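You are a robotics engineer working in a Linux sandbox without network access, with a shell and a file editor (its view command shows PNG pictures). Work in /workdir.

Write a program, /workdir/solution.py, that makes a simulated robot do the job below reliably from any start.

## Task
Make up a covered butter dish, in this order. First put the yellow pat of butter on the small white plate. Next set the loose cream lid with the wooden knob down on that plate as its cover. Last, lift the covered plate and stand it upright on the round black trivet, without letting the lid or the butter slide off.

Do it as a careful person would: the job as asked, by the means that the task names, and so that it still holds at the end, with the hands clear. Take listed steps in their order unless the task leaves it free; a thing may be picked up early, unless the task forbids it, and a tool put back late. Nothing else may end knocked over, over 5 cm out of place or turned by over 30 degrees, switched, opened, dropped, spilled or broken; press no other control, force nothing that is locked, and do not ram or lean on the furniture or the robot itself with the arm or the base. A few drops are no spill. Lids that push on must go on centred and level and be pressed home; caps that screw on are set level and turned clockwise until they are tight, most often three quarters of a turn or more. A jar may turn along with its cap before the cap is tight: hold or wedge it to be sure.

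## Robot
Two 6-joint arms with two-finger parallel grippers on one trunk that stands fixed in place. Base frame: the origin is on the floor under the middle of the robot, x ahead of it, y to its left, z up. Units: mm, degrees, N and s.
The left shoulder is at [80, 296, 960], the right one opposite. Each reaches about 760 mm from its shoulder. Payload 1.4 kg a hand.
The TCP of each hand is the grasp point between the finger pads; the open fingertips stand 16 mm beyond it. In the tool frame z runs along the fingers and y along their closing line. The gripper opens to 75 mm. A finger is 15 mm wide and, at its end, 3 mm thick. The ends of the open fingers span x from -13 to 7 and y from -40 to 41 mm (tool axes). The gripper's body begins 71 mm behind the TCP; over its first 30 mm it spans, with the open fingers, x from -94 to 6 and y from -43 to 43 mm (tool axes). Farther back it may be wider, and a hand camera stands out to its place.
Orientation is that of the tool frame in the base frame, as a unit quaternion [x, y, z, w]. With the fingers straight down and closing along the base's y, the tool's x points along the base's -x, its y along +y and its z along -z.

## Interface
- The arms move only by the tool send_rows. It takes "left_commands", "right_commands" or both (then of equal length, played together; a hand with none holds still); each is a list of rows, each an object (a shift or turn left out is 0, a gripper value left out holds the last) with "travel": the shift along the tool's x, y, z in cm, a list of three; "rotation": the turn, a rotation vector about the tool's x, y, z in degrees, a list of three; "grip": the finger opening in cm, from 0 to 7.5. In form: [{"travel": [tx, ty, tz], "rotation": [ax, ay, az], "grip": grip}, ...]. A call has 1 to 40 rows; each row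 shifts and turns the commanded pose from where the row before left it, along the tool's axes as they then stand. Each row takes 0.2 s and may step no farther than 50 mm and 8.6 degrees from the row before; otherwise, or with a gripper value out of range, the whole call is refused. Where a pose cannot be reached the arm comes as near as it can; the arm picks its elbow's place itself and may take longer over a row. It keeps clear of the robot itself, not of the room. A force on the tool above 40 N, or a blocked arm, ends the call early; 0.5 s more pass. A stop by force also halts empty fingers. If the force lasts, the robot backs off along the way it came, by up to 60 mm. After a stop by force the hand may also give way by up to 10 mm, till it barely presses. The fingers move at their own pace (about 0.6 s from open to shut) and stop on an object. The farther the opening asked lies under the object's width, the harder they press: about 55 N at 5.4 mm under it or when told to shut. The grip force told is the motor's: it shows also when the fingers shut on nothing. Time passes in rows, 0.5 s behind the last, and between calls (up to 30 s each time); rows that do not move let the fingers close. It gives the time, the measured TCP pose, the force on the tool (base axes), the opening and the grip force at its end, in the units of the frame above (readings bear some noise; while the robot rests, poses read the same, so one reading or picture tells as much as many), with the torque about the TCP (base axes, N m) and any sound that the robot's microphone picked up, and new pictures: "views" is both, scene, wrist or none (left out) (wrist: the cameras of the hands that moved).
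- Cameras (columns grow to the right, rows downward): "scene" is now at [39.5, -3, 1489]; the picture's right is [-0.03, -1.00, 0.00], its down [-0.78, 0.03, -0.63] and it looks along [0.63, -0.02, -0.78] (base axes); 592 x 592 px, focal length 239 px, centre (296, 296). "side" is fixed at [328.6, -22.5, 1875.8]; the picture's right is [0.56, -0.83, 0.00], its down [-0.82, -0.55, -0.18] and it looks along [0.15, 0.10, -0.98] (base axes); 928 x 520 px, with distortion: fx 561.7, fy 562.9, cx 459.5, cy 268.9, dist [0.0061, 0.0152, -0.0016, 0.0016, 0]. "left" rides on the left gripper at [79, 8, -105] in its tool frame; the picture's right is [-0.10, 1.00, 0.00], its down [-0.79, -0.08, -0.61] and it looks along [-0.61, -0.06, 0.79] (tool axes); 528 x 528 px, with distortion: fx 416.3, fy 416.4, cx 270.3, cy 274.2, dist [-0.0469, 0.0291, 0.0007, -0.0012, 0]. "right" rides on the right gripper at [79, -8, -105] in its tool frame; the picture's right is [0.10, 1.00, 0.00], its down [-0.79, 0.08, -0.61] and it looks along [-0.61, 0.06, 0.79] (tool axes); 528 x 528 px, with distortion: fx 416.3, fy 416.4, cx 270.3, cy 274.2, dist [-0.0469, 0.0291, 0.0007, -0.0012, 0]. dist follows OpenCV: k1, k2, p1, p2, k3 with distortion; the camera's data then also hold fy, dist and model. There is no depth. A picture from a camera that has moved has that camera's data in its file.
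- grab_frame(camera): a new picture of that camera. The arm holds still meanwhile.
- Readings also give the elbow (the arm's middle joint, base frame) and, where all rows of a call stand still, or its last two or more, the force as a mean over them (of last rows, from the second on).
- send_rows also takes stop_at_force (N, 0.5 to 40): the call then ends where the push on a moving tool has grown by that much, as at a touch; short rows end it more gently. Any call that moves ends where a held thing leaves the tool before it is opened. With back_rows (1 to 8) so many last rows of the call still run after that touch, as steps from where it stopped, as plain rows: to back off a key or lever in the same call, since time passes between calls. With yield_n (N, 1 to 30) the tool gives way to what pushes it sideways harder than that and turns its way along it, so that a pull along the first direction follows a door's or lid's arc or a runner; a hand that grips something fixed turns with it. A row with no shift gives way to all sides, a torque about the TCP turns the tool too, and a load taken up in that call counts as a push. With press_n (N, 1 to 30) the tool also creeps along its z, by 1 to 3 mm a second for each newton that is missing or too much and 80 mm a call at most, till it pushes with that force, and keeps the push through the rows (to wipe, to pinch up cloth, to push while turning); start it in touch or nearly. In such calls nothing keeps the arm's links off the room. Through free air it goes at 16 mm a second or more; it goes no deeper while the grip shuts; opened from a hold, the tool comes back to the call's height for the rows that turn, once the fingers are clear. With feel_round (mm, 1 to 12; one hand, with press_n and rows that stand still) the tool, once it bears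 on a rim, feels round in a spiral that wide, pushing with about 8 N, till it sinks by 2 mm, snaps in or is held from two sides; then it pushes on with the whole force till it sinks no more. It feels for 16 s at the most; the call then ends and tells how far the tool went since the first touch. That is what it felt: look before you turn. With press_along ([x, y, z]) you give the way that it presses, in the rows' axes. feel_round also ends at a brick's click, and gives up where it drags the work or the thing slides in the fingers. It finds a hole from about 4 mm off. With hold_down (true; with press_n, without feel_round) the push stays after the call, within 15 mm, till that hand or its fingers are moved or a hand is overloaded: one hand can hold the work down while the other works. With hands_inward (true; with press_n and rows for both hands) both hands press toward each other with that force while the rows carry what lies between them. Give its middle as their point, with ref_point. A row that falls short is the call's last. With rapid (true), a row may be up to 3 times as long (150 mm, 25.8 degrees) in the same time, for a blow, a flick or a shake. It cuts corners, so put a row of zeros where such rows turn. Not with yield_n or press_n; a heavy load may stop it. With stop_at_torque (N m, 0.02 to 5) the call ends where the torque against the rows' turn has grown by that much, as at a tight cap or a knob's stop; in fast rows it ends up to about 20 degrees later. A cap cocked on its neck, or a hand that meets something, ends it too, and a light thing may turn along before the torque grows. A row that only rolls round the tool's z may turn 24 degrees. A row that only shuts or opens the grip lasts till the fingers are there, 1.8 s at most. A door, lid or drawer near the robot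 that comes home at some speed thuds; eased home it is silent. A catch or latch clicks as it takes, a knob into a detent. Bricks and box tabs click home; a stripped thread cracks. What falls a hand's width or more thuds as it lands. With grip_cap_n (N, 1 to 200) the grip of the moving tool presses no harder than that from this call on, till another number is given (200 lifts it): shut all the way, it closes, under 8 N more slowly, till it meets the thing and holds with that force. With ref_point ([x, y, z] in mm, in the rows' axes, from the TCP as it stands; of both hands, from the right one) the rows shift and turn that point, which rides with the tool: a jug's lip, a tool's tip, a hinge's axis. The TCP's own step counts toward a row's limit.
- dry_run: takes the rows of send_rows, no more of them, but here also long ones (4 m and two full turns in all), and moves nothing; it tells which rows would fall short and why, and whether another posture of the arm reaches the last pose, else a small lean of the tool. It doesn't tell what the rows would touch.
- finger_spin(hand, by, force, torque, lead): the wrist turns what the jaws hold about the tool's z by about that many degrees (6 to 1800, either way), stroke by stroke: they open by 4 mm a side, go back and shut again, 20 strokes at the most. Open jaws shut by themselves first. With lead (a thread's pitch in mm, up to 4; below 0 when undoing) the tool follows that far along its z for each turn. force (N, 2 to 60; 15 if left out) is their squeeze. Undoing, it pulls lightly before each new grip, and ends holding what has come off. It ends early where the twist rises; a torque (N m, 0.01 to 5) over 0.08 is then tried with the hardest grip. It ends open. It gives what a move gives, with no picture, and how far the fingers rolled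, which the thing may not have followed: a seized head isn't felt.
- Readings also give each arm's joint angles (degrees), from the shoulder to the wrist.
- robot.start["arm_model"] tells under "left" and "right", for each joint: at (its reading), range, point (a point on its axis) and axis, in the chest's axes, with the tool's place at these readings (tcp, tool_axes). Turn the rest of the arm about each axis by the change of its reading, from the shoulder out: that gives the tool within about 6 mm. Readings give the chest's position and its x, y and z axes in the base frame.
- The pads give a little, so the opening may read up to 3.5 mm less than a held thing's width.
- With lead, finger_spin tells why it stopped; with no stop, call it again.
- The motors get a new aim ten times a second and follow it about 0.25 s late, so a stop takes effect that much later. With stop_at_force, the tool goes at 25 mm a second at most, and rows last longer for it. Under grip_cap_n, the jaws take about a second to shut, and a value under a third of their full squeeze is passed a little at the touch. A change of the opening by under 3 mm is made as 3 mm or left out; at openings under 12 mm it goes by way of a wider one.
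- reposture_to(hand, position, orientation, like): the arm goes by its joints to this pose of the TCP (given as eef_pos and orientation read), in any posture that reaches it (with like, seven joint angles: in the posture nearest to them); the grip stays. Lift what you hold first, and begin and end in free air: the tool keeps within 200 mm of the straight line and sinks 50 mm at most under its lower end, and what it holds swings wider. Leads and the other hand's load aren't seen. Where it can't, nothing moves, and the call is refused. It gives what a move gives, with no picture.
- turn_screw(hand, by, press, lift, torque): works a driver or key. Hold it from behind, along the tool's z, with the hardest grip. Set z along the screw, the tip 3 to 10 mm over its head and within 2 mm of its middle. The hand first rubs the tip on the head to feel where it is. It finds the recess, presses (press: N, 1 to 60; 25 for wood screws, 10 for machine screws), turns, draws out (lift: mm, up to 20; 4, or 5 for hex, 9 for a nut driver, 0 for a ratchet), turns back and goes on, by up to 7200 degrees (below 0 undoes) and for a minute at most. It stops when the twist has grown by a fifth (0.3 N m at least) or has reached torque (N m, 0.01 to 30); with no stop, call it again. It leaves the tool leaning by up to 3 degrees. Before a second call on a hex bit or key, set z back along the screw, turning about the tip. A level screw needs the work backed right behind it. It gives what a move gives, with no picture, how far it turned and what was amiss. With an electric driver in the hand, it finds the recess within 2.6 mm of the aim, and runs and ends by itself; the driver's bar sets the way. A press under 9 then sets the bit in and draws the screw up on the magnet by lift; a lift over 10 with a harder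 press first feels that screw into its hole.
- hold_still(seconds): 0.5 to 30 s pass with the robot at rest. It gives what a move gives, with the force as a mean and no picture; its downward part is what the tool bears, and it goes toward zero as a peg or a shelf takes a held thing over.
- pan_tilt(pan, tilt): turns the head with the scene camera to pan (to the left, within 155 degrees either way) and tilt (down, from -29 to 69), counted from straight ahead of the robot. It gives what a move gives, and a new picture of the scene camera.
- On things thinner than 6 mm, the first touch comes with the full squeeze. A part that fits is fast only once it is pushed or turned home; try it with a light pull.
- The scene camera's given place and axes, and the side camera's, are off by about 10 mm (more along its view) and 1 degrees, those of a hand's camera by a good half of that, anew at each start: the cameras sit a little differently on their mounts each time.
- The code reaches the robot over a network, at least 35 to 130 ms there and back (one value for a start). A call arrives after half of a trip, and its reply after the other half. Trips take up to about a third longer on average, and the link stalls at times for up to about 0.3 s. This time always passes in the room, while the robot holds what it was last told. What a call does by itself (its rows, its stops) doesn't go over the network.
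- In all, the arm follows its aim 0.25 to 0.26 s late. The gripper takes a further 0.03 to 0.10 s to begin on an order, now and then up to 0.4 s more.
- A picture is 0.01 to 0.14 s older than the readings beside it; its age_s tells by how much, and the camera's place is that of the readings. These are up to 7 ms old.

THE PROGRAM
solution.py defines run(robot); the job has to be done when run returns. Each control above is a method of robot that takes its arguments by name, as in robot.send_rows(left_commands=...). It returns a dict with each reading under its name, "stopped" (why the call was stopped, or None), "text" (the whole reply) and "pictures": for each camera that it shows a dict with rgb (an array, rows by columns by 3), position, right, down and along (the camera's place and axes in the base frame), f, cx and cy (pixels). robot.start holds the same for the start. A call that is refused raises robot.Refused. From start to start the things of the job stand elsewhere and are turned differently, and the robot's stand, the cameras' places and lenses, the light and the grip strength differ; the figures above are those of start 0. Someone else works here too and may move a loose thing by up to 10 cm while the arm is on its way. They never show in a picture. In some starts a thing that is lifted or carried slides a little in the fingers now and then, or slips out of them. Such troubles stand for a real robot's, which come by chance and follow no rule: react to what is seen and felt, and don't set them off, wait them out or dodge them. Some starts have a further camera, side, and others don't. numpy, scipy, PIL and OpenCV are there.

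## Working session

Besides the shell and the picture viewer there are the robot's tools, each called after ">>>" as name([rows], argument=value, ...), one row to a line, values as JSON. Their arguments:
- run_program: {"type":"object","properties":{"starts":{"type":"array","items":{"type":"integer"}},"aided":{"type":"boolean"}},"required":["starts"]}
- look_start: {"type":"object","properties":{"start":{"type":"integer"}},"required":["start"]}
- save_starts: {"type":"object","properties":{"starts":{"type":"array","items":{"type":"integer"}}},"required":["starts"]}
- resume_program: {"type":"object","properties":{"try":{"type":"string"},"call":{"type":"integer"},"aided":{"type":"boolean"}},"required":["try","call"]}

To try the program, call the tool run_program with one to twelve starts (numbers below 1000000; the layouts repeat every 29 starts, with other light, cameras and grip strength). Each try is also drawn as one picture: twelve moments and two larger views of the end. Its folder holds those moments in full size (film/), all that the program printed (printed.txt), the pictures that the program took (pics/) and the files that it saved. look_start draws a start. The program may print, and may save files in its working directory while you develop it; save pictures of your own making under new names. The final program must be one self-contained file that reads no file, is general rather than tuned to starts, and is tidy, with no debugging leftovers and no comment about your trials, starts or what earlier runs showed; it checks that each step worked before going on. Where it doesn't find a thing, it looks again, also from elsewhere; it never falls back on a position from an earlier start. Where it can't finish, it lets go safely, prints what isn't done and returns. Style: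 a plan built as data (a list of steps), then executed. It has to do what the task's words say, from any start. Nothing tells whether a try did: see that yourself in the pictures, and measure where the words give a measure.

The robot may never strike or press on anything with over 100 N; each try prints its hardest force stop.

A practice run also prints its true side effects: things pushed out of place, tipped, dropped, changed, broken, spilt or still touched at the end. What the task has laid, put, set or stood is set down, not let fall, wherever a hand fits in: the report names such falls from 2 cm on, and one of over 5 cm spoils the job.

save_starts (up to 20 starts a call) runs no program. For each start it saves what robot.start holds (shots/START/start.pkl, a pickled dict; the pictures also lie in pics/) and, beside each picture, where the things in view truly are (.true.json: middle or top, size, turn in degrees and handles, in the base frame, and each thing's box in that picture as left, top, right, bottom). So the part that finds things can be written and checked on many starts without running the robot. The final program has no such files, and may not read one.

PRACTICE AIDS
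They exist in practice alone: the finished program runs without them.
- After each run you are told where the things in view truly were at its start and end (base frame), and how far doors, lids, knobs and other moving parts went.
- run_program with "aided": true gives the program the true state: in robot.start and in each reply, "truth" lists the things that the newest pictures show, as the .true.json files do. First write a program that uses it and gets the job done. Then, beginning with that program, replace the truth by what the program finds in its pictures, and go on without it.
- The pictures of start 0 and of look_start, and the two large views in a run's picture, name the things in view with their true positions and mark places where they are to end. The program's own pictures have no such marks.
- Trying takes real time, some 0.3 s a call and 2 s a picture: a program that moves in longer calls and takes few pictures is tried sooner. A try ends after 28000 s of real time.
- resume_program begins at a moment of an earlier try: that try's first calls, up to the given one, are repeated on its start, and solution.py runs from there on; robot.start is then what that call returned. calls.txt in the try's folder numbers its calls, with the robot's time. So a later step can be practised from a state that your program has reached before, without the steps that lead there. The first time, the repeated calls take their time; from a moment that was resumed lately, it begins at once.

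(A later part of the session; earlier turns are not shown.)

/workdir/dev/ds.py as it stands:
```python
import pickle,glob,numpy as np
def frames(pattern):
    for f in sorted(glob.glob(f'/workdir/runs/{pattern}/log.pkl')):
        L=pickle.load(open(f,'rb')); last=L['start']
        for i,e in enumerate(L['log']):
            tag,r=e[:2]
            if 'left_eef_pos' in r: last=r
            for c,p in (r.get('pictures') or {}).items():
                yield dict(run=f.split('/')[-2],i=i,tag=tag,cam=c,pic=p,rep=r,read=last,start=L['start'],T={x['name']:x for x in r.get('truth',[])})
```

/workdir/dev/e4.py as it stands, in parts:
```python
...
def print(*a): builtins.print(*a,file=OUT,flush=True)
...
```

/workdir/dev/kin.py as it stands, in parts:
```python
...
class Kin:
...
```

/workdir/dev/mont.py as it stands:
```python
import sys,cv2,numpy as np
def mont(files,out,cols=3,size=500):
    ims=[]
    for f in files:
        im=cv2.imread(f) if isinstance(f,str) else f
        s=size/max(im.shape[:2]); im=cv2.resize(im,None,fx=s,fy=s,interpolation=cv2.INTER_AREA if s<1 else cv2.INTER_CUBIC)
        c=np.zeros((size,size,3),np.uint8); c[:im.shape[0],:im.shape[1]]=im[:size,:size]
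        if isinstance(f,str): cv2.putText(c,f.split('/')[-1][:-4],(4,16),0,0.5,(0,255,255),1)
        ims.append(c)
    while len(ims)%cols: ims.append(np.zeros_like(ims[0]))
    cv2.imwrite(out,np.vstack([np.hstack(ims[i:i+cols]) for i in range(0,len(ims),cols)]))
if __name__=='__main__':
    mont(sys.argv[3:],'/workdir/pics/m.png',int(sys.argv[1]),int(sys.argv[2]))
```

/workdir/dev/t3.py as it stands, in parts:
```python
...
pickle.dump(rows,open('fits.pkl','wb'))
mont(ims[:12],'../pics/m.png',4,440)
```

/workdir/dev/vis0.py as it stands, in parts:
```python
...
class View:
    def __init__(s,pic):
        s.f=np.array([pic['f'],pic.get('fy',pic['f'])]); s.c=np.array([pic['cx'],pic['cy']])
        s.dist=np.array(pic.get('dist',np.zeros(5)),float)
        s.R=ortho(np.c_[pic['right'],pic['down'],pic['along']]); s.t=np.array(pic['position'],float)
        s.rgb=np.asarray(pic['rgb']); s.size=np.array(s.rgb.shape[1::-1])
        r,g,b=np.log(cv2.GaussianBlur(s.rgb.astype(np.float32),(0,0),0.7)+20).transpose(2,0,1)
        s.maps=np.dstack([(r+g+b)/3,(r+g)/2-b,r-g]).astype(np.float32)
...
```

```bash
cd /workdir/dev; python t5.py; grep STEP ../runs/005_start1/out.txt | sed -n '1,28p;58,86p'
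```

```text
('start0', 'left') 0.21+0.01(0.26) 0.51+0.21(0.35) 0.38-0.16(0.57) 0.27+0.00(0.43) -0.04+0.33(0.28) 0.50-0.17(0.08)
('start0', 'right') 0.20-0.12(0.14) 0.56-0.10(0.38) 0.54+0.01(0.30) 0.35-0.11(0.34) -0.01+0.07(0.12) 0.26-0.01(0.06)
('start1', 'left') 0.01-0.21(0.15) 0.54+0.13(0.28) 0.50-0.17(0.36) 0.47-0.11(0.25) 0.12+0.14(0.37) 0.33-0.05(0.22)
('start1', 'right') 0.17+0.03(0.23) 0.61+0.07(0.36) 0.75-0.08(0.55) 0.56-0.04(0.42) 0.28+0.39(0.31) 0.34+0.22(0.27)
('start2', 'left') 0.15+0.08(0.15) 0.64+0.31(0.30) 0.61-0.51(0.48) 0.33+0.35(0.37) 0.19+0.15(0.32) 0.10-0.06(0.22)
('start2', 'right') 0.15-0.05(0.10) 0.62+0.03(0.24) 0.35+0.05(0.42) 0.36+0.13(0.31) 0.15+0.21(0.08) 0.20-0.13(0.15)
('start4', 'left') 0.17-0.07(0.18) 0.52+0.09(0.43) 0.14+0.16(0.76) 0.25-0.08(0.56) 0.41-0.14(0.36) 0.20-0.16(0.20)
('start4', 'right') 0.05-0.02(0.15) 0.73-0.13(0.48) 0.55+0.46(0.41) 0.39-0.54(0.29) -0.08+0.39(0.02) 0.27-0.06(0.18)
('start5', 'left') 0.00-0.14(0.18) 0.56+0.06(0.40) 0.47-0.11(0.56) 0.24+0.01(0.58) -0.01-0.15(0.04) 0.31-0.07(0.21)
('start5', 'right') 0.29-0.24(0.20) 0.77+0.09(0.19) 0.67+0.01(0.59) 0.22-0.12(0.35) -0.06+0.29(0.04) 0.53-0.41(0.21)
('start8', 'left') 0.20-0.08(0.06) 0.44-0.14(0.28) 0.22+0.28(0.43) 0.27-0.15(0.23) 0.06+0.08(0.00) 0.17-0.03(0.07)
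('start8', 'right') 0.15+0.02(0.12) 0.65+0.29(0.26) 0.62-0.46(0.44) 0.61+0.26(0.30) 0.01+0.41(0.09) 0.21+0.17(0.12)
0 [-0.14 -0.07] 0.23 0.23
1 [ 0.  -0.1] 0.67 0.67
2 [-0.22  0.  ] 0.67 0.78
3 [0.03 0.03] 0.59 0.59
4 [-0.25  0.02] 0.33 0.34
5 [-0.5   0.04] 0.28 0.29
l up     [ -0.  -4. -22.  27.   0.  -0.] [ 0.09 -0.12 -1.18  0.58 -0.06  0.09] [ 0.02  0.51  0.9   0.22  0.06 -0.07]
l park   [-53. -14.   4.  -6.  -0. -12.] [-0.5  -0.48  0.54 -0.5  -0.6  -0.67] [ 0.17 -0.49 -1.03 -0.38 -0.12  0.13]
r up     [ -0.  -4. -23.  28.   0.   0.] [ 0.1  -0.27 -0.23 -0.1   0.01  0.  ] [ 0.28  0.66  1.47  0.53 -0.15  0.07]
r park   [-53. -14.   6.  -8.  -0. -13.] [-0.38 -0.52  0.48 -0.42 -0.92 -0.25] [ 0.26  0.25  0.72  0.36 -0.12 -0.01]
r butter [ 55.  37. -47.  -2.  -0.   2.] [ 0.14  0.47 -0.34  0.05  0.56  0.33] [-0.02  1.84  3.75  3.16 -0.03 -0.01]
r butter [  0.   6.   9. -13.   1.   0.] [-0.01  0.57  0.45 -0.66  0.32  0.17] [ 0.28 -0.84 -0.51 -0.01 -0.14 -0.01]
r back   [-0. -3. -4.  9. -0. -0.] [ 0.09 -0.89 -0.47  0.36  0.19  0.12] [-0.08  1.86  2.55  1.65  0.    0.01]
r plate  [ 25.   0. -14.  16.   0.  -0.] [ 0.02  0.67 -1.38  1.12  0.36  0.42] [ 0.17 -0.35 -0.53 -0.48 -0.09 -0.08]
r plate  [ -0.   1.  16. -16.  -0.   0.] [-0.35  0.57  0.39 -0.54  0.13  0.22] [ 0.03 -0.75 -0.65 -0.2   0.02 -0.03]
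r back   [ -0.   0. -10.  11.  -0.  -0.] [-0.44 -0.69 -0.29  0.22 -0.07  0.31] [ 0.28  1.19  1.26  0.65 -0.07 -0.02]
r rim    [-11. -52.  73. -47.  -8.  83.] [-0.06 -0.46  0.37 -0.58  0.08  0.26] [-0.21 -0.17 -0.11 -0.01  0.05 -0.07]
r rim    [  0.  -0.  24. -36.  -1.   1.] [-0.38  0.34  0.38 -0.58 -0.78  0.14] [-0.28 -1.15 -1.59 -0.65 -0.    0.12]
r back   [-0. -3. -8. 13. -1. -0.] [-0.5  -0.32 -0.7   0.25 -1.01  0.08] [-0.22  0.58  0.85  0.32  0.2  -0.11]
r trivet [ -7.  60. -71.   9.   4.   4.] [-0.29  0.24 -0.31  0.1   0.19  0.28] [ 1.18  0.99  2.88  2.   -0.58 -0.43]
STEP z -2 [ 0.4 -0.1 -0.2] [ 0.   0.1  0.  -0.3  0.   0. ] [-0.2 -1.5  1.3]
STEP z -4 [ 0.4 -0.3 -2.1] [ 0.   0.4  0.3 -0.9  0.   0. ] [-0.1 -0.8  1.9]
STEP z -6 [ 1.1 -0.2 -3.7] [ 0.   0.7  0.5 -1.4  0.   0. ] [ 2.4 -1.2  4.4]
STEP z -8 [ 1.7 -0.3 -5.4] [ 0.   1.   0.8 -1.9  0.   0. ] [-0.3 -0.6  1.4]
STEP z -6 [ 1.7 -0.5 -5.3] [ 0.   1.   0.7 -1.9  0.   0. ] [-0.1 -1.   0.1]
STEP z -4 [ 1.6 -0.9 -5.5] [-0.1  1.   0.7 -1.8 -0.1  0. ] [ 0.8 -0.7 -0.2]
STEP z -2 [ 0.8 -0.5 -6.8] [ 0.   1.   0.7 -1.4  0.   0. ] [ 0.3 -0.4 -1.2]
STEP z 0 [-0.1 -0.3 -7.8] [ 0.   1.   0.5 -0.7  0.   0. ] [ 0.4 -0.3 -2.8]
STEP z 2 [ 0.1 -0.  -5.8] [ 0.   0.8  0.2 -0.2  0.   0. ] [ 0.7 -1.3 -2.5]
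STEP z 4 [ 0.3 -0.1 -3.9] [ 0.   0.7 -0.2  0.3  0.   0. ] [ 0.4 -0.6 -2.8]
STEP z 6 [-0.6  0.  -2.1] [ 0.   0.3 -0.4  0.8  0.   0. ] [ 0.1 -1.  -2.2]
STEP z 8 [-0.3 -0.2 -0.5] [ 0.   0.3 -0.8  1.3  0.   0. ] [ 1.3 -0.8 -2.3]
STEP z 10 [-0.1 -0.1  1.3] [ 0.   0.2 -1.1  1.7  0.   0. ] [ 0.4 -0.4 -2.4]
STEP z 8 [-0.2 -0.   1.4] [ 0.   0.2 -1.1  1.7  0.   0. ] [ 1.5 -0.6 -0.6]
STEP z 6 [-0.2 -0.   1.3] [ 0.   0.2 -1.1  1.7  0.   0. ] [ 1.4 -1.9 -0.3]
STEP z 4 [ 0.7 -0.3  2.4] [ 0.   0.2 -1.   1.3  0.   0. ] [ 1.5 -1.   1.2]
STEP z 2 [ 1.  -0.3  2.1] [ 0.   0.2 -0.7  0.7  0.   0. ] [ 3.  -1.8  2.1]
STEP z 0 [ 0.1 -0.3  0.2] [ 0.   0.2 -0.3  0.3  0.   0. ] [-1.4  0.3  2.3]
STEP z -2 [ 1.4 -0.2 -0.2] [ 0.   0.4 -0.2 -0.3  0.   0. ] [-0.9 -0.3  1.8]
STEP z -4 [ 1.6 -0.3 -1.9] [ 0.   0.6  0.1 -0.8  0.   0. ] [-1.1 -0.3  3.6]
STEP z -6 [ 0.8 -0.2 -4.2] [ 0.   0.7  0.6 -1.3  0.   0. ] [-0.9 -0.8  1.5]
STEP z -8 [ 1.3 -0.2 -6.4] [ 0.   0.9  0.9 -1.9  0.   0. ] [ 1.9 -2.   3.1]
STEP z -2 [-0.2 -0.1 -8.9] [ 0.   1.   0.9 -1.3  0.   0. ] [-0.7 -0.8 -2.6]
STEP z 4 [-0.2  0.9 -5. ] [0.2 0.7 0.  0.1 0.  0. ] [ 0.9 -0.7 -2.5]
STEP z 10 [0.3 0.6 2.2] [ 0.1  0.1 -1.2  1.8  0.   0. ] [-0.1 -1.4 -2.6]
STEP z 4 [1.6 0.4 4.3] [ 0.1  0.1 -1.1  1.   0.   0. ] [ 0.2 -0.8  1. ]
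STEP z -2 [ 0.7  0.7 -0.5] [ 0.2  0.3  0.  -0.5  0.   0. ] [-1.  -1.1  2.9]
STEP z -8 [ 1.4  0.3 -6.5] [ 0.1  1.   0.9 -2.   0.   0. ] [-0.7 -0.3  1.6]
STEP t 0 [ 0.1 -1.2  0.1] [-0.1 -0.1  0.   0.   0.   0.1] [-1.7 -0.5 -0.9]
STEP t 2 [ 0.3  2.  -0.1] [ 0.5 -0.1  0.   0.   0.4  0.2] [-2.  -0.8 -0.5]
STEP t 4 [ 0.3  3.7 -0.2] [ 0.8 -0.1  0.   0.   0.6  0.3] [-2.  -1.1 -1.2]
STEP t 6 [0.8 5.8 0. ] [ 1.3 -0.1  0.   0.   1.   0.6] [-0.8 -1.2 -0.1]
STEP z -2 [0.6 0.1 2.4] [ 0.  -0.6  0.7 -0.8  0.   0. ] [7.5 0.6 2.2]
STEP z -4 [ 1.2 -0.   1. ] [ 0.  -0.6  1.  -1.2  0.   0. ] [7.6 0.5 2.4]
STEP z -6 [ 0.8  0.1 -1.9] [ 0.  -0.7  1.9 -1.8  0.   0. ] [8.2 0.1 1.5]
STEP z -8 [ 1.2 -0.  -3.9] [ 0.  -0.7  2.3 -2.2  0.   0. ] [8.  0.4 1.5]
STEP z -6 [ 1.   0.  -4.1] [ 0.  -0.8  2.4 -2.3  0.   0. ] [-1.6  1.1 -2.1]
STEP z -4 [ 1.4 -0.  -0.6] [ 0.  -0.8  1.8 -1.9  0.   0. ] [-2.2  0.5 -2.8]
STEP z -2 [2.1 0.  4.3] [ 0.  -0.8  0.8 -1.3  0.   0. ] [-4.  -0.2 -2.9]
STEP z 0 [1.5 0.  5.8] [ 0.  -0.8  0.5 -1.   0.   0. ] [-2.8  0.4 -2.2]
STEP z 2 [ 2.5  0.1 12.1] [ 0.  -0.9 -0.6 -0.4  0.   0. ] [-4.4  1.2 -2.7]
STEP z 4 [ 1.7 -0.1 14.4] [ 0.  -0.9 -1.1  0.2  0.   0. ] [-8.3  0.3 -3.7]
STEP z 6 [ 2.4 -0.  21.7] [ 0.  -0.9 -2.4  1.   0.   0. ] [-6.2  0.4 -2.1]
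STEP z 8 [ 1.6  0.  24.1] [ 0.  -0.9 -3.2  1.8  0.   0. ] [-8.8  0.4 -3.8]
STEP z 10 [ 2.5  0.1 25.5] [ 0.  -0.6 -4.   2.2  0.   0. ] [-7.8  0.5 -3.2]
STEP z 8 [ 2.7  0.1 25.1] [ 0.  -0.6 -4.   2.2  0.   0. ] [ 2.6 -1.2  1.8]
STEP z 6 [ 1.7  0.1 19. ] [ 0.  -0.5 -2.8  1.6  0.   0. ] [8.2 1.  3.8]
STEP z 4 [ 2.  -0.2 17.3] [ 0.  -0.5 -2.5  1.3  0.   0. ] [ 4.8 -0.5  2.3]
STEP z 2 [ 1.7 -0.2 10.8] [ 0.  -0.4 -1.4  0.6  0.   0. ] [0.6 0.5 0.3]
STEP z 0 [ 2.3 -0.   9.7] [ 0.  -0.4 -1.1  0.2  0.   0. ] [-2.1  0.3 -0.4]
STEP z -2 [ 1.7 -0.3  5. ] [ 0.  -0.4 -0.1 -0.4  0.   0. ] [6.2 0.2 2.8]
STEP z -4 [ 2.5 -0.1  2.8] [ 0.  -0.4  0.4 -1.   0.   0. ] [7.2 0.9 2.9]
STEP z -6 [ 1.8 -0.2 -1.8] [ 0.  -0.4  1.3 -1.5  0.   0. ] [7.6 1.1 1.6]
STEP z -8 [ 1.8 -0.2 -4.1] [ 0.  -0.6  2.1 -2.3  0.   0. ] [5.6 0.3 0.1]
STEP z -2 [ 0.9 -0.3 -1. ] [ 0.  -0.6  1.4 -1.5  0.   0. ] [-2.7 -0.  -2.3]
STEP z 4 [ 2.6  0.2 15. ] [ 0.1 -0.7 -1.5  0.4  0.1  0. ] [-7.2  0.1 -2.4]
STEP z 10 [ 2.8  0.1 28.2] [ 0.  -0.7 -4.2  2.3  0.1  0. ] [-10.3  -0.2  -4.1]
```

```bash
cd /workdir/dev; python t4.py | tail -24; python - <<'E'
from kin import *
st=pickle.load(open('../shots/0/start.pkl','rb'))
k=Kin(st,'right'); print(k.lim,k.wrist,k.links,k.shoulder,k.base,k.sign,k.zero)
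E
```

```text
[20.5 63.   7.1 55.4 15.6 53.5 19.  24.   8.  35.1 10.1 37.  40.9  6.8 43.  37.  22.5  4.  89.  11.  89. ] [ 0. -0. -0. -0.] [ 0.04 -0.1   0.87] [np.float64(0.82), np.float64(0.78), np.float64(0.69), np.float64(0.71)]
[21.5 62.   7.4 55.3 15.6 53.6 18.  24.   8.8 35.1 10.2 36.6 40.8  6.7 44.  38.  22.7  4.7 88.  12.  88.5] [ 0. -0. -0. -0.] [ 0.04 -0.1   0.87] [np.float64(0.82), np.float64(0.81), np.float64(0.71), np.float64(0.72)]
[21.9 62.   7.7 55.3 15.8 53.  18.6 24.1  9.  35.2 10.2 36.4 40.7  6.7 45.  39.  22.9  5.  87.6 13.  88.3] [ 0. -0. -0. -0.] [ 0.05 -0.1   0.87] [np.float64(0.82), np.float64(0.84), np.float64(0.72), np.float64(0.71)]
[21.9 62.3  8.  55.3 15.9 52.3 19.1 24.   9.1 35.2 10.2 36.3 40.7  6.8 45.2 39.5 22.9  5.1 87.5 13.1 88.2] [ 0. -0. -0. -0.] [ 0.05 -0.11  0.92] [np.float64(0.82), np.float64(0.85), np.float64(0.72), np.float64(0.71)]
[21.9 62.8  8.3 55.3 15.9 51.9 19.4 24.   9.  35.2 10.2 36.2 40.7  6.8 45.2 39.6 22.9  5.1 87.5 13.2 88.2] [ 0. -0. -0. -0.] [ 0.05 -0.11  0.93] [np.float64(0.82), np.float64(0.85), np.float64(0.72), np.float64(0.71)]
[[-0.3 -1.9  2.2 -2.4 -2.2 -2.2]
 [ 1.1 -2.9  2.9 -3.9  0.8 -2.9]
 [ 0.  -0.5  0.5 -0.2 -0.3  0.7]
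 [-0.8  1.6 -1.9  2.6 -0.9  1.2]
 [-0.7  2.1 -2.5  2.9 -1.6 -3.4]
 [-2.9  2.9 -3.3  4.1 -4.1  0.7]
 [ 0.3 -1.8  1.9 -2.   0.1 -0.4]
 [ 1.2 -1.3  1.1 -1.7  1.1 -2. ]
 [-0.2  0.4 -0.3  1.  -0.8  0.2]
 [ 0.7  1.  -1.6  1.6  1.8 -2.3]
 [-1.2  1.3 -0.8  2.3 -0.5  0.6]
 [ 0.2 -1.   0.9 -0.6  0.3  1.9]]
[1.06 1.74 1.9  2.38 1.52 1.72]
butter mean [-0.  -0.5  0.  -0.1  0. ] sd [1.7 2.7 1.8 0.3 0.4]
plate mean [-0.7 -0.5  0.1 -0.1  0. ] sd [2.1 2.  1.4 0.2 0.2]
rim mean [ 0.7  0.5  1.1  0.1 -0.1] sd [2.1 1.9 4.  0.2 0.5]
trivet mean [-1.2  0.3 -2.4  0.2  0.3] sd [1.7 2.4 1.7 0.4 0.2]
lid mean [ 0.4  0.6 -0.7  0.1 -0. ] sd [1.6 2.  1.4 0.2 0.2]
[[-148.  173.]
 [ -88.  118.]
 [   2.  175.]
 [ -88.   88.]
 [   2.  178.]
 [-118.  118.]] [ -44.04    0.01 -166.32] [np.float64(263.98956418767773), np.float64(252.29843439863038), np.float64(73.95509686881091)] [ 19.96 960.1 ] [  60.1 -300.     0. ] [ 1.  1.  1.  1. -1.  1.] [  0.01   0.01  13.77 -13.77  90.     0.  ]
```

```bash
cd /workdir/dev; R=../runs/004_start0/pics; python mont.py 4 400 $R/006_scene.png $R/007_right.png $R/008_right.png $R/011_right.png $R/016_right.png $R/018_right.png $R/018_scene.png $R/025_left.png
```

```text
(no output)
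```

View /workdir/pics/m.png

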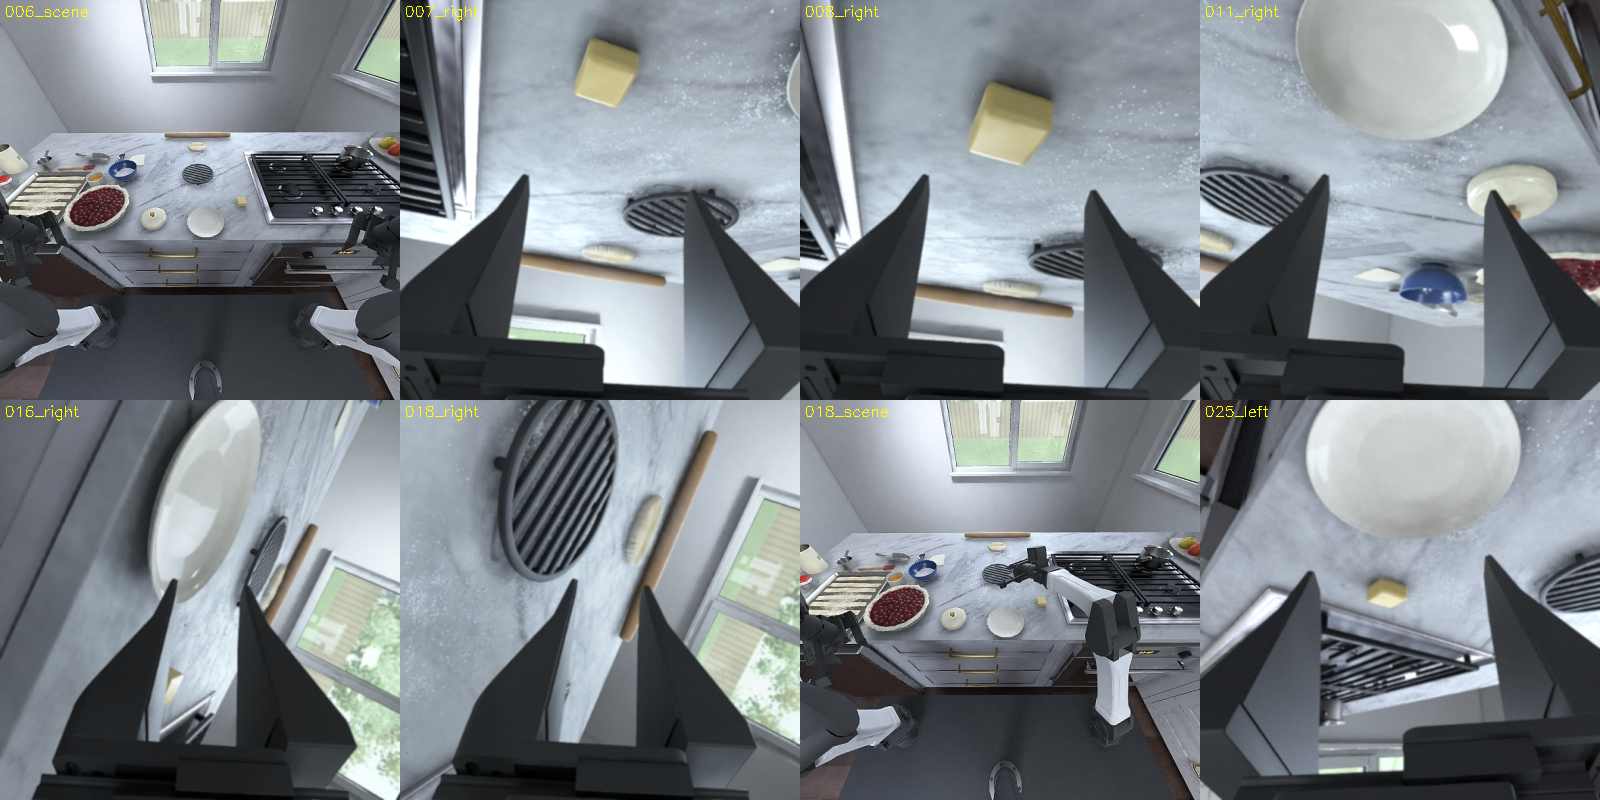

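```bash
mkdir -p /workdir/dev/src; cd /workdir/dev/src
cat > a_geo.py <<'E'
"""Make up a covered butter dish: butter on the plate, lid on the plate, plate on the trivet.

The things are found by fitting their outlines to the pictures of the head and hand cameras.
Every fit also corrects the arms' joint readings. Units are mm, degrees and N.
"""
from dataclasses import dataclass
from itertools import product
from typing import Callable, NamedTuple

import cv2
import numpy as np
from scipy.spatial.transform import Rotation

UP = np.array([0., 0., 1.])
SIDES = {'left': 1, 'right': -1}


class Setback(Exception):
    """A step did not go as planned and has to be begun again."""


# ---------------------------------------------------------------- geometry

def turn(vector):
    return cv2.Rodrigues(np.radians(np.asarray(vector, float)))[0]


def turn_vector(R):
    return Rotation.from_matrix(R).as_rotvec(degrees=True)


def norm(v):
    return np.linalg.norm(v, axis=-1)


def unit(v):
    return v / np.maximum(norm(v), 1e-9)[..., None]


def wrap(angle):
    return (angle + 180) % 360 - 180


def heading(v):
    return np.degrees(np.arctan2(v[1], v[0]))


def toward(yaw):
    return turn(yaw * UP)[:, 0]


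def facing(yaw, lean, roll=0):
    """Tool axes with the fingers leaning from straight down toward the heading yaw."""
    return turn(yaw * UP) @ turn([0, -lean, 0]) @ np.diag([-1., 1., -1.]) @ turn(roll * UP)


class Pose(NamedTuple):
    p: np.ndarray
    R: np.ndarray

    def __matmul__(self, other):
        return Pose(self.p + self.R @ other.p, self.R @ other.R)

    def inverse(self):
        return Pose(-self.R.T @ self.p, self.R.T)

    def apply(self, points):
        return np.asarray(points) @ self.R.T + self.p

    def raised(self, height):
        return Pose(self.p + height * UP, self.R)

    def backed(self, distance):
        return Pose(self.p - distance * self.R[:, 2], self.R)

    def nudged(self, step):
        return Pose(self.p + step[:3], turn(step[3:]) @ self.R)

    def minus(self, other):
        return np.r_[self.p - other.p, turn_vector(self.R @ other.R.T)]

    def tilt(self):
        return np.degrees(np.arccos(np.clip(self.R[2, 2], -1, 1)))

    def levelled(self):
        return Pose(self.p, turn(self.tilt() * unit(np.cross(self.R[:, 2], UP))) @ self.R)


def upright(position, yaw=0):
    return Pose(np.asarray(position, float), turn(yaw * UP))


def apart(a, b):
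    return norm((a.p - b.p)[:2])


class Kinematics:
    """One arm: base yaw, three pitch joints, wrist yaw and wrist roll."""

    def __init__(self, start, side):
        model, used = start['arm_model'][side], [0, 1, 3, 4, 5, 6]
        chest = Pose(np.array(start['chest position']), np.array(start['chest axes']).T)
        self.at, self.limits = np.array(model['at'])[used], np.array(model['range'])[used]
        self.points = points = chest.apply(model['point'])[used]
        self.axes = axes = unit(np.array(model['axis'])[used] @ chest.R.T)
        self.tool = Pose(chest.apply(model['tcp']),
                         Rotation.from_matrix(chest.R @ np.array(model['tool_axes']).T).as_matrix())
        along = np.linalg.lstsq(np.c_[axes[4], -axes[5]], points[5] - points[4], rcond=None)[0]
        wrist = points[5] + along[1] * axes[5]
        self.wrist = self.tool.inverse().apply(wrist)
        self.base = points[0] * [1, 1, 0]
        self.shoulder = np.array([norm((points[1] - self.base)[:2]), points[1][2]])
        self.links = norm(np.diff([*points[1:4], wrist], axis=0))
        across = np.cross(UP, toward(self.bearing(wrist)))
        z = self.tool.R[:, 2]
        self.signs = np.sign(np.sum(axes * [UP, across, across, across, np.cross(z, across), z], 1))
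        self.zero = self.at - self.signs * self.angles(self.tool)[0]

    def bearing(self, point):
        return heading(point - self.base)

    def angles(self, pose):
        wrist = pose.apply(self.wrist) - self.base
        out, (x, y, z) = unit(wrist * [1, 1, 0]), pose.R.T
        pitch = np.arctan2(z @ out, z[2])
        upper, fore, hand = self.links
        r, h = [wrist @ out, wrist[2]] - self.shoulder - hand * np.array([np.sin(pitch), np.cos(pitch)])
        span = np.hypot(r, h)
        elbow = np.arccos(np.clip((span ** 2 - upper ** 2 - fore ** 2) / (2 * upper * fore), -1, 1))
        lift = np.arctan2(r, h) - np.arctan2(fore * np.sin(elbow), upper + fore * np.cos(elbow))
        under = np.cos(pitch) * out - np.sin(pitch) * UP
        rest = [lift, elbow, pitch - lift - elbow, np.arcsin(z[1] * out[0] - z[0] * out[1]),
                np.arctan2(-under @ y, under @ x)]
        return np.r_[heading(wrist), wrap(np.degrees(rest))], upper + fore - span

    def solve(self, pose):
        """The joint angles for a pose, and the stretch that the arm has left there."""
        angles, spare = self.angles(pose)
        return self.zero + self.signs * angles, spare

    def chain(self, joints):
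        """The tool's pose, and each joint's axis and a point on it."""
        link, axes, points = upright([0, 0, 0]), [], []
        for axis, point, angle in zip(self.axes, self.points, joints - self.at):
            axes.append(link.R @ axis)
            points.append(link.apply(point))
            R = turn(axis * angle)
            link = link @ Pose(point - R @ point, R)
        return link @ self.tool, np.array(axes), np.array(points)

    def pose(self, joints):
        return self.chain(joints)[0]


E
cat > b_vision.py <<'E'
# ---------------------------------------------------------------- outlines in pictures

def rings(profile, count=72):
    a = np.linspace(0, 2 * np.pi, count, endpoint=False)
    return np.concatenate([np.c_[r * np.cos(a), r * np.sin(a), np.full(count, z)] for r, z in profile])


def rounded_block(size, radius):
    corner = np.array(size) / 2 - radius + radius * unit(np.array(list(product((0, .5, 1), repeat=3))[1:]))
    return np.concatenate([corner * signs for signs in product((1, -1), repeat=3)]) + UP * size[2] / 2


# How well a step in (brightness, yellowness, redness) from outside to inside fits an edge.
def pale(step):
    return np.maximum(step[..., 0], -0.5 * step[..., 0]) + 3 * step[..., 1]


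def yellow(step):
    return step[..., 1]


def brown(step):
    return step[..., 1] + step[..., 2]


def dark(step):
    return -step[..., 0]


class Part(NamedTuple):
    cloud: np.ndarray
    contrast: Callable
    samples: int


SHAPES = {
    'butter': [Part(rounded_block((45, 39.5, 22.9), 5), yellow, 60)],
    'plate': [Part(rings([(79.5, 21), (62.8, 8.3), (40, 0)]), pale, 80)],
    'lid': [Part(rings([(56, .5), (55.3, 15.9), (51.9, 19.4), (40, 24), (10, 26)]), pale, 70),
            Part(rings([(9, 35.2), (10.2, 36.2), (10.2, 40.7), (6.8, 44)], 24), brown, 20)],
    'trivet': [Part(rings([(88, 13), (88.5, 18)]), dark, 80)],
}
FINGER = np.array([[7.1, 20.7, -45.6], [6.9, 7.3, -13.2], [6.9, 2, 16], [3, 0, 16],
                   [-9.5, 0, 10.3], [-45.1, 0, -43]])


def given_pose(picture):
    axes = np.c_[picture['right'], picture['down'], picture['along']]
    return Pose(np.array(picture['position'], float), Rotation.from_matrix(axes).as_matrix())


class Fit(NamedTuple):
    pose: Pose
    score: float
    covariance: np.ndarray


class View:
    """A picture, the pose of its camera and the parts of it that are known to be hidden."""

    def __init__(self, camera, picture, pose):
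        self.camera, self.pose = camera, pose
        self.focal = np.array([picture['f'], picture.get('fy', picture['f'])])
        self.centre = np.array([picture['cx'], picture['cy']])
        self.distortion = picture.get('dist', np.zeros(5))
        rgb = cv2.GaussianBlur(np.asarray(picture['rgb'], np.float32), (0, 0), 0.7)
        r, g, b = np.log(rgb + 20).transpose(2, 0, 1)
        self.colours = np.dstack([(r + g + b) / 3, (r + g) / 2 - b, r - g])
        self.size = np.array(r.shape[::-1])
        self.hidden = np.zeros(r.shape, np.uint8)

    def lens(self, points):
        x, y = np.moveaxis(np.clip(points[..., :2] / np.maximum(points[..., 2:], 1), -3, 3), -1, 0)
        k1, k2, p1, p2, k3 = self.distortion
        r = x * x + y * y
        gain = 1 + r * (k1 + r * (k2 + r * k3))
        return np.stack([x * gain + 2 * p1 * x * y + p2 * (r + 2 * x * x),
                         y * gain + p1 * (r + 2 * y * y) + 2 * p2 * x * y], -1) * self.focal + self.centre

    def project(self, points):
        return self.lens((points - self.pose.p) @ self.pose.R)

    def width(self, name, pose):
        return np.ptp(self.project(pose.apply(SHAPES[name][0].cloud)), axis=0).max()

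    def hide(self, points, margin=3):
        hull = cv2.convexHull(self.project(points).round().astype(np.int32))
        cv2.fillPoly(self.hidden, [hull], 1)
        cv2.polylines(self.hidden, [hull], True, 1, 2 * margin)

    def shows(self, pixels):
        column, row = np.moveaxis(np.clip(pixels, 0, self.size - 1).astype(int), -1, 0)
        return np.all((pixels > 3) & (pixels < self.size - 4), -1) & (self.hidden[row, column] == 0)

    def sample(self, pixels, colours=None):
        grid = pixels.reshape(len(pixels), -1, 2).astype(np.float32)
        values = cv2.remap(self.colours if colours is None else colours, grid[..., 0], grid[..., 1],
                           cv2.INTER_LINEAR, borderMode=cv2.BORDER_REPLICATE)
        return values.reshape(*pixels.shape[:-1], 3)

    def edges(self, pixels, normals, reach, contrast):
        """The best edge within reach along each normal, and a weight from 0 to 1 for it."""
        steps, sideways = np.arange(-reach - 2., reach + 3), np.arange(-2., 3)
        strips = (pixels[:, None, None] + steps[:, None, None] * normals[:, None, None]
                  + sideways[:, None] * (normals[:, ::-1] * [-1, 1])[:, None, None])
        profile = self.sample(strips).mean(2)
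        strength = contrast(profile[:, :-2] - profile[:, 2:])
        before, here, after, steps = strength[:, :-2], strength[:, 1:-1], strength[:, 2:], steps[2:-2]
        peaks = np.where((here >= before) & (here > after) & (here > 0), here, 0)
        best = np.arange(len(pixels)), np.argmax(peaks * np.exp(-0.5 * (steps / (0.8 * reach + 1)) ** 2), 1)
        between = 0.5 * (before - after) / np.minimum(before - 2 * here + after, -1e-6)
        offsets = steps[best[1]] + np.clip(between[best], -.5, .5)
        return pixels + offsets[:, None] * normals, peaks[best] / (peaks[best] + 0.03)

    def outline(self, part, pose, count):
        """Points of a part that lie on its outline, and the outward normals there."""
        pixels = self.project(pose.apply(part.cloud)).astype(np.float32)
        hull = cv2.convexHull(pixels, returnPoints=False, clockwise=False).ravel()
        hull = np.r_[hull, hull[0]]
        sides = np.diff(pixels[hull], axis=0)
        ends = np.r_[0, np.cumsum(norm(sides) + 1e-6)]
        place = np.interp((np.arange(count) + .5) * ends[-1] / count, ends, np.arange(len(ends)))
        side, share = place.astype(int), place[:, None] % 1
        points = part.cloud[hull[side]] * (1 - share) + part.cloud[hull[side + 1]] * share
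        return points, unit(sides[side, ::-1] * [1, -1])

    def refine(self, name, pose, expected, spread, reaches):
        """Draw an outline onto the edges nearby; spread is the covariance about the expected pose."""
        prior = np.linalg.inv(spread)
        for reach in reaches:
            found = []
            for part in SHAPES[name]:
                points, normals = self.outline(part, pose, part.samples)
                pixels = self.project(pose.apply(points))
                found.append((points, normals, self.shows(pixels),
                              *self.edges(pixels, normals, reach, part.contrast)))
            points, normals, shown, edges, weights = map(np.concatenate, zip(*found))
            weights = weights * shown
            for _ in range(3):
                placed = pose.apply(points)
                pixels = self.project(placed + np.r_[np.zeros((1, 3)), 0.1 * np.eye(3)][:, None])
                miss = np.sum((pixels[0] - edges) * normals, 1)
                slope = 10 * np.sum((pixels[1:] - pixels[0]) * normals, 2).T
                J = np.c_[slope, np.radians(np.cross(placed - pose.p, slope))]
                weighted = J.T * (weights / (1 + (miss / (0.3 * reach)) ** 2)) ** 2
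                information = weighted @ J + prior
                pose = pose.nudged(-np.linalg.solve(information, weighted @ miss + prior @ pose.minus(expected)))
        score = weights @ np.exp(-0.5 * (miss / 0.9) ** 2) / max(shown.sum(), 0.4 * len(shown))
        return Fit(pose, score, np.linalg.inv(information))

    def search(self, name, seeds, spread, tries=4000, keep=6):
        """Fits of a thing near any of the seed poses, the best first."""
        gap = float(np.clip(self.width(name, seeds[len(seeds) // 2]) / 25, 1.5, 8))
        blurred = cv2.GaussianBlur(self.colours, (0, 0), gap / 3)
        steps = np.random.default_rng(0).normal(size=(max(tries // len(seeds), 150), 6))
        steps[0] = 0
        steps = steps @ np.linalg.cholesky(spread).T
        turns = Rotation.from_rotvec(steps[:, 3:], degrees=True).as_matrix()
        hits = []
        for seed in seeds:
            total = shown = count = 0
            for part in SHAPES[name]:
                points, normals = self.outline(part, seed, part.samples // 2)
                pixels = self.project(points @ (turns @ seed.R).transpose(0, 2, 1) + seed.p + steps[:, None, :3])
                step = part.contrast(self.sample(pixels - gap * normals, blurred)
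                                     - self.sample(pixels + gap * normals, blurred))
                seen = self.shows(pixels)
                total = total + np.sum(seen * step / (np.abs(step) + 0.1), 1)
                shown, count = shown + seen.sum(1), count + len(points)
            scores = total / np.maximum(shown, 0.5 * count)
            hits += [(scores[i], seed.nudged(steps[i]), seed) for i in np.argsort(-scores)[:keep // len(seeds) + 1]]
        hits.sort(key=lambda hit: -hit[0])
        reaches = [max(2, round(gap * share)) for share in (1.8, 1.2, .8, .5, .3, .2)]
        fits = [self.refine(name, pose, seed, spread, reaches) for _, pose, seed in hits[:keep]]
        return sorted(fits, key=lambda fit: -fit.score)


def fingers(opening, corners=FINGER):
    return [(corners + [0, opening / 2, 0]) * [1, sign, 1] for sign in (1, -1)]


def fit_mount(view, nominal, opening):
    """A hand camera's pose in the tool frame, from the outlines of the fingers, and the fit's score."""
    points, ahead = [], []
    for sign, corners in zip((1, -1), fingers(opening)):
        for a, b, count in zip(corners, corners[1:], (8, 8, 1, 4, 10)):
            points.extend(np.linspace(a, b, count + 2)[1:-1])
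            ahead.extend([sign * unit(b - a)] * count)
    points = np.array(points)

    def project(mount, shift=0):
        return view.lens((points + shift - mount.p) @ mount.R)

    normals = unit(project(nominal, np.array(ahead)) - project(nominal))[:, ::-1] * [-1, 1]
    shifts = np.array(list(product(range(-15, 16), range(-14, 15), range(-16, 17, 2)))) @ nominal.R.T
    pixels = project(nominal, -shifts[:, None])
    step = dark(view.sample(pixels - 3 * normals) - view.sample(pixels + 3 * normals))
    mount = Pose(nominal.p + shifts[np.clip(step, 0, 0.5).sum(1).argmax()], nominal.R)
    prior = np.diag(np.repeat([8., 0.9], 3) ** -2)
    for reach in (8, 6, 4, 3, 2, 2):
        edges, weights = view.edges(project(mount), normals, reach, dark)
        for _ in range(3):
            miss = np.sum((project(mount) - edges) * normals, 1)
            J = np.array([np.sum((project(mount.nudged(nudge)) - project(mount)) * normals, 1) * 20
                          for nudge in 0.05 * np.eye(6)]).T
            weighted = J.T * (2 * weights / (1 + (miss / (0.3 * reach)) ** 2)) ** 2
            mount = mount.nudged(-np.linalg.solve(weighted @ J + prior, weighted @ miss + prior @ mount.minus(nominal)))
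    return mount, np.mean(weights * np.exp(-0.5 * (miss / 0.7) ** 2))


E
cd ..; cat > u1.py <<'E'
exec(open('src/a_geo.py').read()+open('src/b_vision.py').read())
import pickle,time,glob
from ds import frames
np.set_printoptions(precision=2,suppress=True,linewidth=170)
def readpose(r,h): return Pose(np.array(r[h+'_eef_pos'],float),Rotation.from_quat(r[h+'_orientation']).as_matrix())
G={}
for f in frames('004_*'):
    h=f['cam']
    if h=='scene': continue
    nom=readpose(f['read'],h).inverse()@given_pose(f['pic']); v=View(h,f['pic'],None)
    t=time.time(); m,s=fit_mount(v,nom,f['read'][h+'_opening'])
    tip=m.inverse().apply([[0,0,8],[0,0,80]])
    G.setdefault((f['run'],h),[]).append((f['tag'],s,m.minus(nom),tip.ravel()))
print(time.time()-t)
for k,g in G.items():
    print(k,np.array([x[1] for x in g]),np.mean([x[2] for x in g],0),'sd',np.std([x[3] for x in g],0))
E
python u1.py
```

```text
0.14162158966064453
('004_start0', 'right') [0.71 0.74 0.75 0.79 0.68 0.68 0.68] [ 4.93 -4.72 -2.79  0.38  0.22 -0.17] sd [0.07 0.14 0.48 0.27 0.24 0.42]
('004_start0', 'left') [0.76 0.76 0.66 0.73 0.69 0.69 0.64] [-5.97  2.29 -0.07 -0.08  0.31 -0.22] sd [0.12 0.2  0.58 0.27 0.33 0.49]
('004_start1', 'right') [0.85 0.84 0.78 0.78 0.7  0.69 0.69] [  6.5   -3.53 -10.28  -0.16  -0.19  -0.06] sd [0.09 0.12 0.44 0.21 0.17 0.4 ]
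('004_start1', 'left') [0.72 0.78 0.68 0.72 0.7  0.67 0.66] [-3.04  0.13  2.39 -0.32 -0.19  0.6 ] sd [0.07 0.12 0.4  0.18 0.16 0.37]
('004_start2', 'right') [0.81 0.85 0.82 0.84 0.75 0.74] [ 0.05 -1.13 -9.89 -0.32 -0.78  0.01] sd [0.05 0.06 0.42 0.14 0.07 0.42]
('004_start2', 'left') [0.52 0.54 0.83 0.79 0.78 0.8  0.69 0.71 0.71] [ 0.58  2.77 -0.82 -0.    0.31  0.07] sd [0.15 0.28 0.86 0.13 0.38 0.79]
('004_start4', 'right') [0.8  0.83 0.72 0.74 0.73 0.64] [ 5.11 -2.36 -0.03 -0.52  0.34  0.4 ] sd [0.1  0.11 0.21 0.18 0.19 0.15]
('004_start4', 'left') [0.6  0.7  0.8  0.8  0.68 0.75 0.69 0.65 0.69] [-3.21 -3.62  5.72  0.71  0.09 -0.19] sd [0.12 0.14 0.41 0.16 0.19 0.38]
('004_start5', 'right') [0.67 0.66 0.72 0.72 0.75 0.72] [-11.85   1.14   9.93  -0.49  -0.75   0.96] sd [0.07 0.05 0.37 0.07 0.07 0.39]
('004_start5', 'left') [0.58 0.65 0.77 0.78 0.78 0.81 0.71 0.68 0.71] [ 4.54  2.8  -3.2   0.4  -0.11 -0.07] sd [0.13 0.18 0.74 0.14 0.27 0.69]
('004_start8', 'right') [0.75 0.81 0.75 0.73 0.89 0.89 0.7  0.7  0.71] [14.27  1.08 -6.96 -0.31  0.07 -0.02] sd [0.06 0.07 0.51 0.15 0.07 0.53]
('004_start8', 'left') [0.73 0.77 0.72 0.64] [-0.62  2.57  0.03 -0.37  0.41 -0.57] sd [0.1  0.11 0.59 0.19 0.13 0.59]
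```

```bash
cd /workdir/dev; cat > lib.py <<'E'
import glob,pickle,time,json,os,sys
SRC=''.join(open(f).read() for f in sorted(glob.glob('/workdir/dev/src/[a-y]_*.py')))
exec(SRC)
np.set_printoptions(precision=2,suppress=True,linewidth=170)
def readpose(r,h): return Pose(np.array(r[h+'_eef_pos'],float),Rotation.from_quat(r[h+'_orientation']).as_matrix())
def true_pose(T,name):
    try:
        if name=='butter':
            b=T['butter pat']; k=np.array(b['corners']); e=[k[1]-k[0]+k[2]-k[3],k[2]-k[1]+k[3]-k[0]]
            return upright(np.array(b['centre'])-[0,0,11],heading(max(e,key=lambda x:norm(x[:2]))))
        if name=='trivet':
            t=T['trivet']; return upright(np.array(t['top'])-[0,0,18] if 'top' in t else np.array(t['centre'])-[0,0,9])
        t=T['side plate' if name=='plate' else name]
        return upright(np.array(t['centre'])-[0,0,10 if name=='plate' else 22])
    except KeyError: return None
def draw(v,rgb,items,s=1):
    im=cv2.resize(rgb[...,::-1].copy(),None,fx=s,fy=s,interpolation=cv2.INTER_CUBIC)
    for name,pose,col in items:
        for part in SHAPES[name]:
            for p in v.project(pose.apply(v.outline(part,pose,part.samples)[0])):
                if np.abs(p).max()<3000: cv2.circle(im,tuple(((p+.5)*s-.5).round().astype(int)),1,col,-1)
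    return im
def shots():
    for d in sorted(glob.glob('/workdir/shots/*'),key=lambda d:int(d.split('/')[-1])):
        st=pickle.load(open(d+'/start.pkl','rb')); T={}
        for f in glob.glob(d+'/pics/*.true.json'):
            j=json.load(open(f)); j=j if isinstance(j,list) else [v for v in j.values() if isinstance(v,list)][0]
            T.update({x['name']:x for x in j})
        yield d.split('/')[-1],st,T
E
cat > u2.py <<'E'
from lib import *
from ds import frames
D=[(n,st['pictures']['scene'],T) for n,st,T in shots()]+[(f['run'],f['pic'],f['T']) for f in frames('004_*') if f['tag']=='survey']
for n,pic,T in D:
    v=View('scene',pic,given_pose(pic)); out=n.ljust(10); t=time.time()
    for name in SHAPES:
        seeds=[upright([x,y,910],yaw) for x in range(350,951,100) for y in range(-550,551,100) for yaw in ((0,45) if name=='butter' else (0,))]
        fits=v.search(name,seeds,np.diag([45,45,5,.5,.5,15 if name=='butter' else .1])**2,40000,16)
        tp=true_pose(T,name)
        if tp is None: out+=f' | {name} ---- {fits[0].score:.2f}'; continue
        good=[f for f in fits if apart(f.pose,tp)<45]; bad=[f for f in fits if apart(f.pose,tp)>=45]
        g=max([f.score for f in good]+[0]); b=max([f.score for f in bad]+[0])
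        out+=f' | {name} {g:.2f} {b:.2f}'+('*'+str(bad[0].pose.p[:2].round()) if b>g-0.1 and bad else ' ')
    print(out,round(time.time()-t,1))
E
python u2.py
```

```text
0          | butter 0.74 0.44  | plate 0.89 0.57  | lid 0.58 0.56*[ 881. -596.] | trivet 0.89 0.55  1.4
1          | butter 0.80 0.46  | plate 0.88 0.55  | lid 0.84 0.58  | trivet 0.88 0.46  1.3
2          | butter 0.80 0.49  | plate 0.90 0.63  | lid 0.00 0.56*[ 668. -626.] | trivet 0.89 0.49  1.3
3          | butter 0.66 0.52  | plate 0.89 0.57  | lid 0.82 0.52  | trivet 0.89 0.48  1.3
4          | butter 0.55 0.53*[619. 461.] | plate 0.86 0.52  | lid 0.64 0.49  | trivet 0.86 0.48  1.3
5          | butter 0.73 0.50  | plate 0.91 0.60  | lid 0.00 0.58*[ 899. -569.] | trivet 0.90 0.49  1.3
6          | butter 0.82 0.45  | plate 0.90 0.58  | lid 0.00 0.52*[848. 535.] | trivet 0.84 0.44  1.3
7          | butter 0.62 0.47  | plate 0.86 0.57  | lid 0.71 0.51  | trivet 0.87 0.51  1.3
8          | butter 0.70 0.48  | plate 0.90 0.57  | lid 0.74 0.63  | trivet 0.85 0.50  1.2
9          | butter 0.82 0.59  | plate 0.89 0.56  | lid 0.83 0.57  | trivet 0.85 0.47  1.2
10         | butter 0.60 0.48  | plate 0.89 0.60  | lid 0.81 0.59  | trivet 0.86 0.47  1.2
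11         | butter 0.83 0.47  | plate 0.62 0.66*[ 938. -645.] | lid 0.83 0.54  | trivet 0.57 0.52*[834. 451.] 1.2
12         | butter 0.64 0.54*[865. 421.] | plate 0.90 0.58  | lid 0.74 0.51  | trivet 0.90 0.51  1.2
13         | butter 0.84 0.48  | plate 0.89 0.62  | lid 0.00 0.57*[861. 613.] | trivet 0.90 0.49  1.2
14         | butter 0.82 0.51  | plate 0.72 0.62*[ 949. -473.] | lid 0.00 0.59*[1034. -242.] | trivet 0.56 0.48*[815. 625.] 1.2
15         | butter 0.73 0.63*[728. 614.] | plate 0.90 0.65  | lid 0.80 0.59  | trivet 0.81 0.50  1.3
16         | butter 0.60 0.51*[931. 514.] | plate 0.84 0.56  | lid 0.76 0.54  | trivet 0.87 0.50  1.3
17         | butter 0.64 0.53  | plate 0.73 0.56  | lid 0.60 0.51*[905. 350.] | trivet 0.88 0.58  1.4
18         | butter 0.81 0.50  | plate 0.79 0.62  | lid 0.00 0.51*[ 857. -645.] | trivet 0.89 0.54  1.3
19         | butter 0.79 0.50  | plate 0.90 0.58  | lid 0.85 0.54  | trivet 0.89 0.52  1.3
004_start0 | butter 0.76 0.46  | plate 0.87 0.61  | lid 0.64 0.53  | trivet 0.90 0.53  1.3
004_start0 | butter 0.73 0.42  | plate 0.76 0.53  | lid 0.59 0.47  | trivet 0.89 0.51  1.3
004_start1 | butter 0.79 0.46  | plate 0.88 0.59  | lid 0.84 0.53  | trivet 0.88 0.49  1.3
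004_start1 | butter 0.80 0.40  | plate 0.89 0.56  | lid 0.83 0.56  | trivet 0.86 0.45  1.4
004_start2 | butter 0.79 0.52  | plate 0.91 0.57  | lid 0.85 0.55  | trivet 0.88 0.48  1.4
004_start2 | butter 0.79 0.45  | plate 0.91 0.53  | lid 0.85 0.53  | trivet 0.84 0.44  1.3
004_start4 | butter 0.57 0.49*[792. 484.] | plate 0.79 0.52  | lid 0.52 0.48*[464. 526.] | trivet 0.84 0.50  1.3
004_start4 | butter 0.56 0.45  | plate 0.80 0.49  | lid 0.48 0.45*[603. 492.] | trivet 0.79 0.49  1.3
004_start5 | butter 0.70 0.53  | plate 0.89 0.61  | lid 0.85 0.65  | trivet 0.91 0.49  1.3
004_start5 | butter 0.70 0.49  | plate 0.89 0.59  | lid 0.85 0.64  | trivet 0.89 0.51  1.3
004_start8 | butter 0.67 0.44  | plate 0.89 0.60  | lid 0.00 0.58*[949. 248.] | trivet 0.87 0.48  1.3
004_start8 | butter 0.63 0.42  | plate 0.87 0.54  | lid 0.00 0.56*[953. 244.] | trivet 0.85 0.49  1.3
```

```bash
cd /workdir/dev; cat > u3.py <<'E'
from lib import *
from ds import frames
D=[(n,st['pictures']['scene'],T) for n,st,T in shots() if n in('0','7','11','14','17','12')]+[(f['run'],f['pic'],f['T']) for f in frames('004_*') if f['tag']=='survey'][::2]
ims=[]
for n,pic,T in D:
    v=View('scene',pic,given_pose(pic)); c=v.project(np.array([560,30,910.])).astype(int)
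    im=cv2.resize(pic['rgb'][c[1]-65:c[1]+55,c[0]-125:c[0]+115,::-1],None,fx=2.2,fy=2.2,interpolation=cv2.INTER_CUBIC); cv2.putText(im,n,(4,16),0,.6,(0,255,255),1); ims.append(im)
cv2.imwrite('../pics/m.png',np.vstack([np.hstack(ims[i:i+3]) for i in range(0,12,3)]))
E
python u3.py
```

```text
(no output)
```

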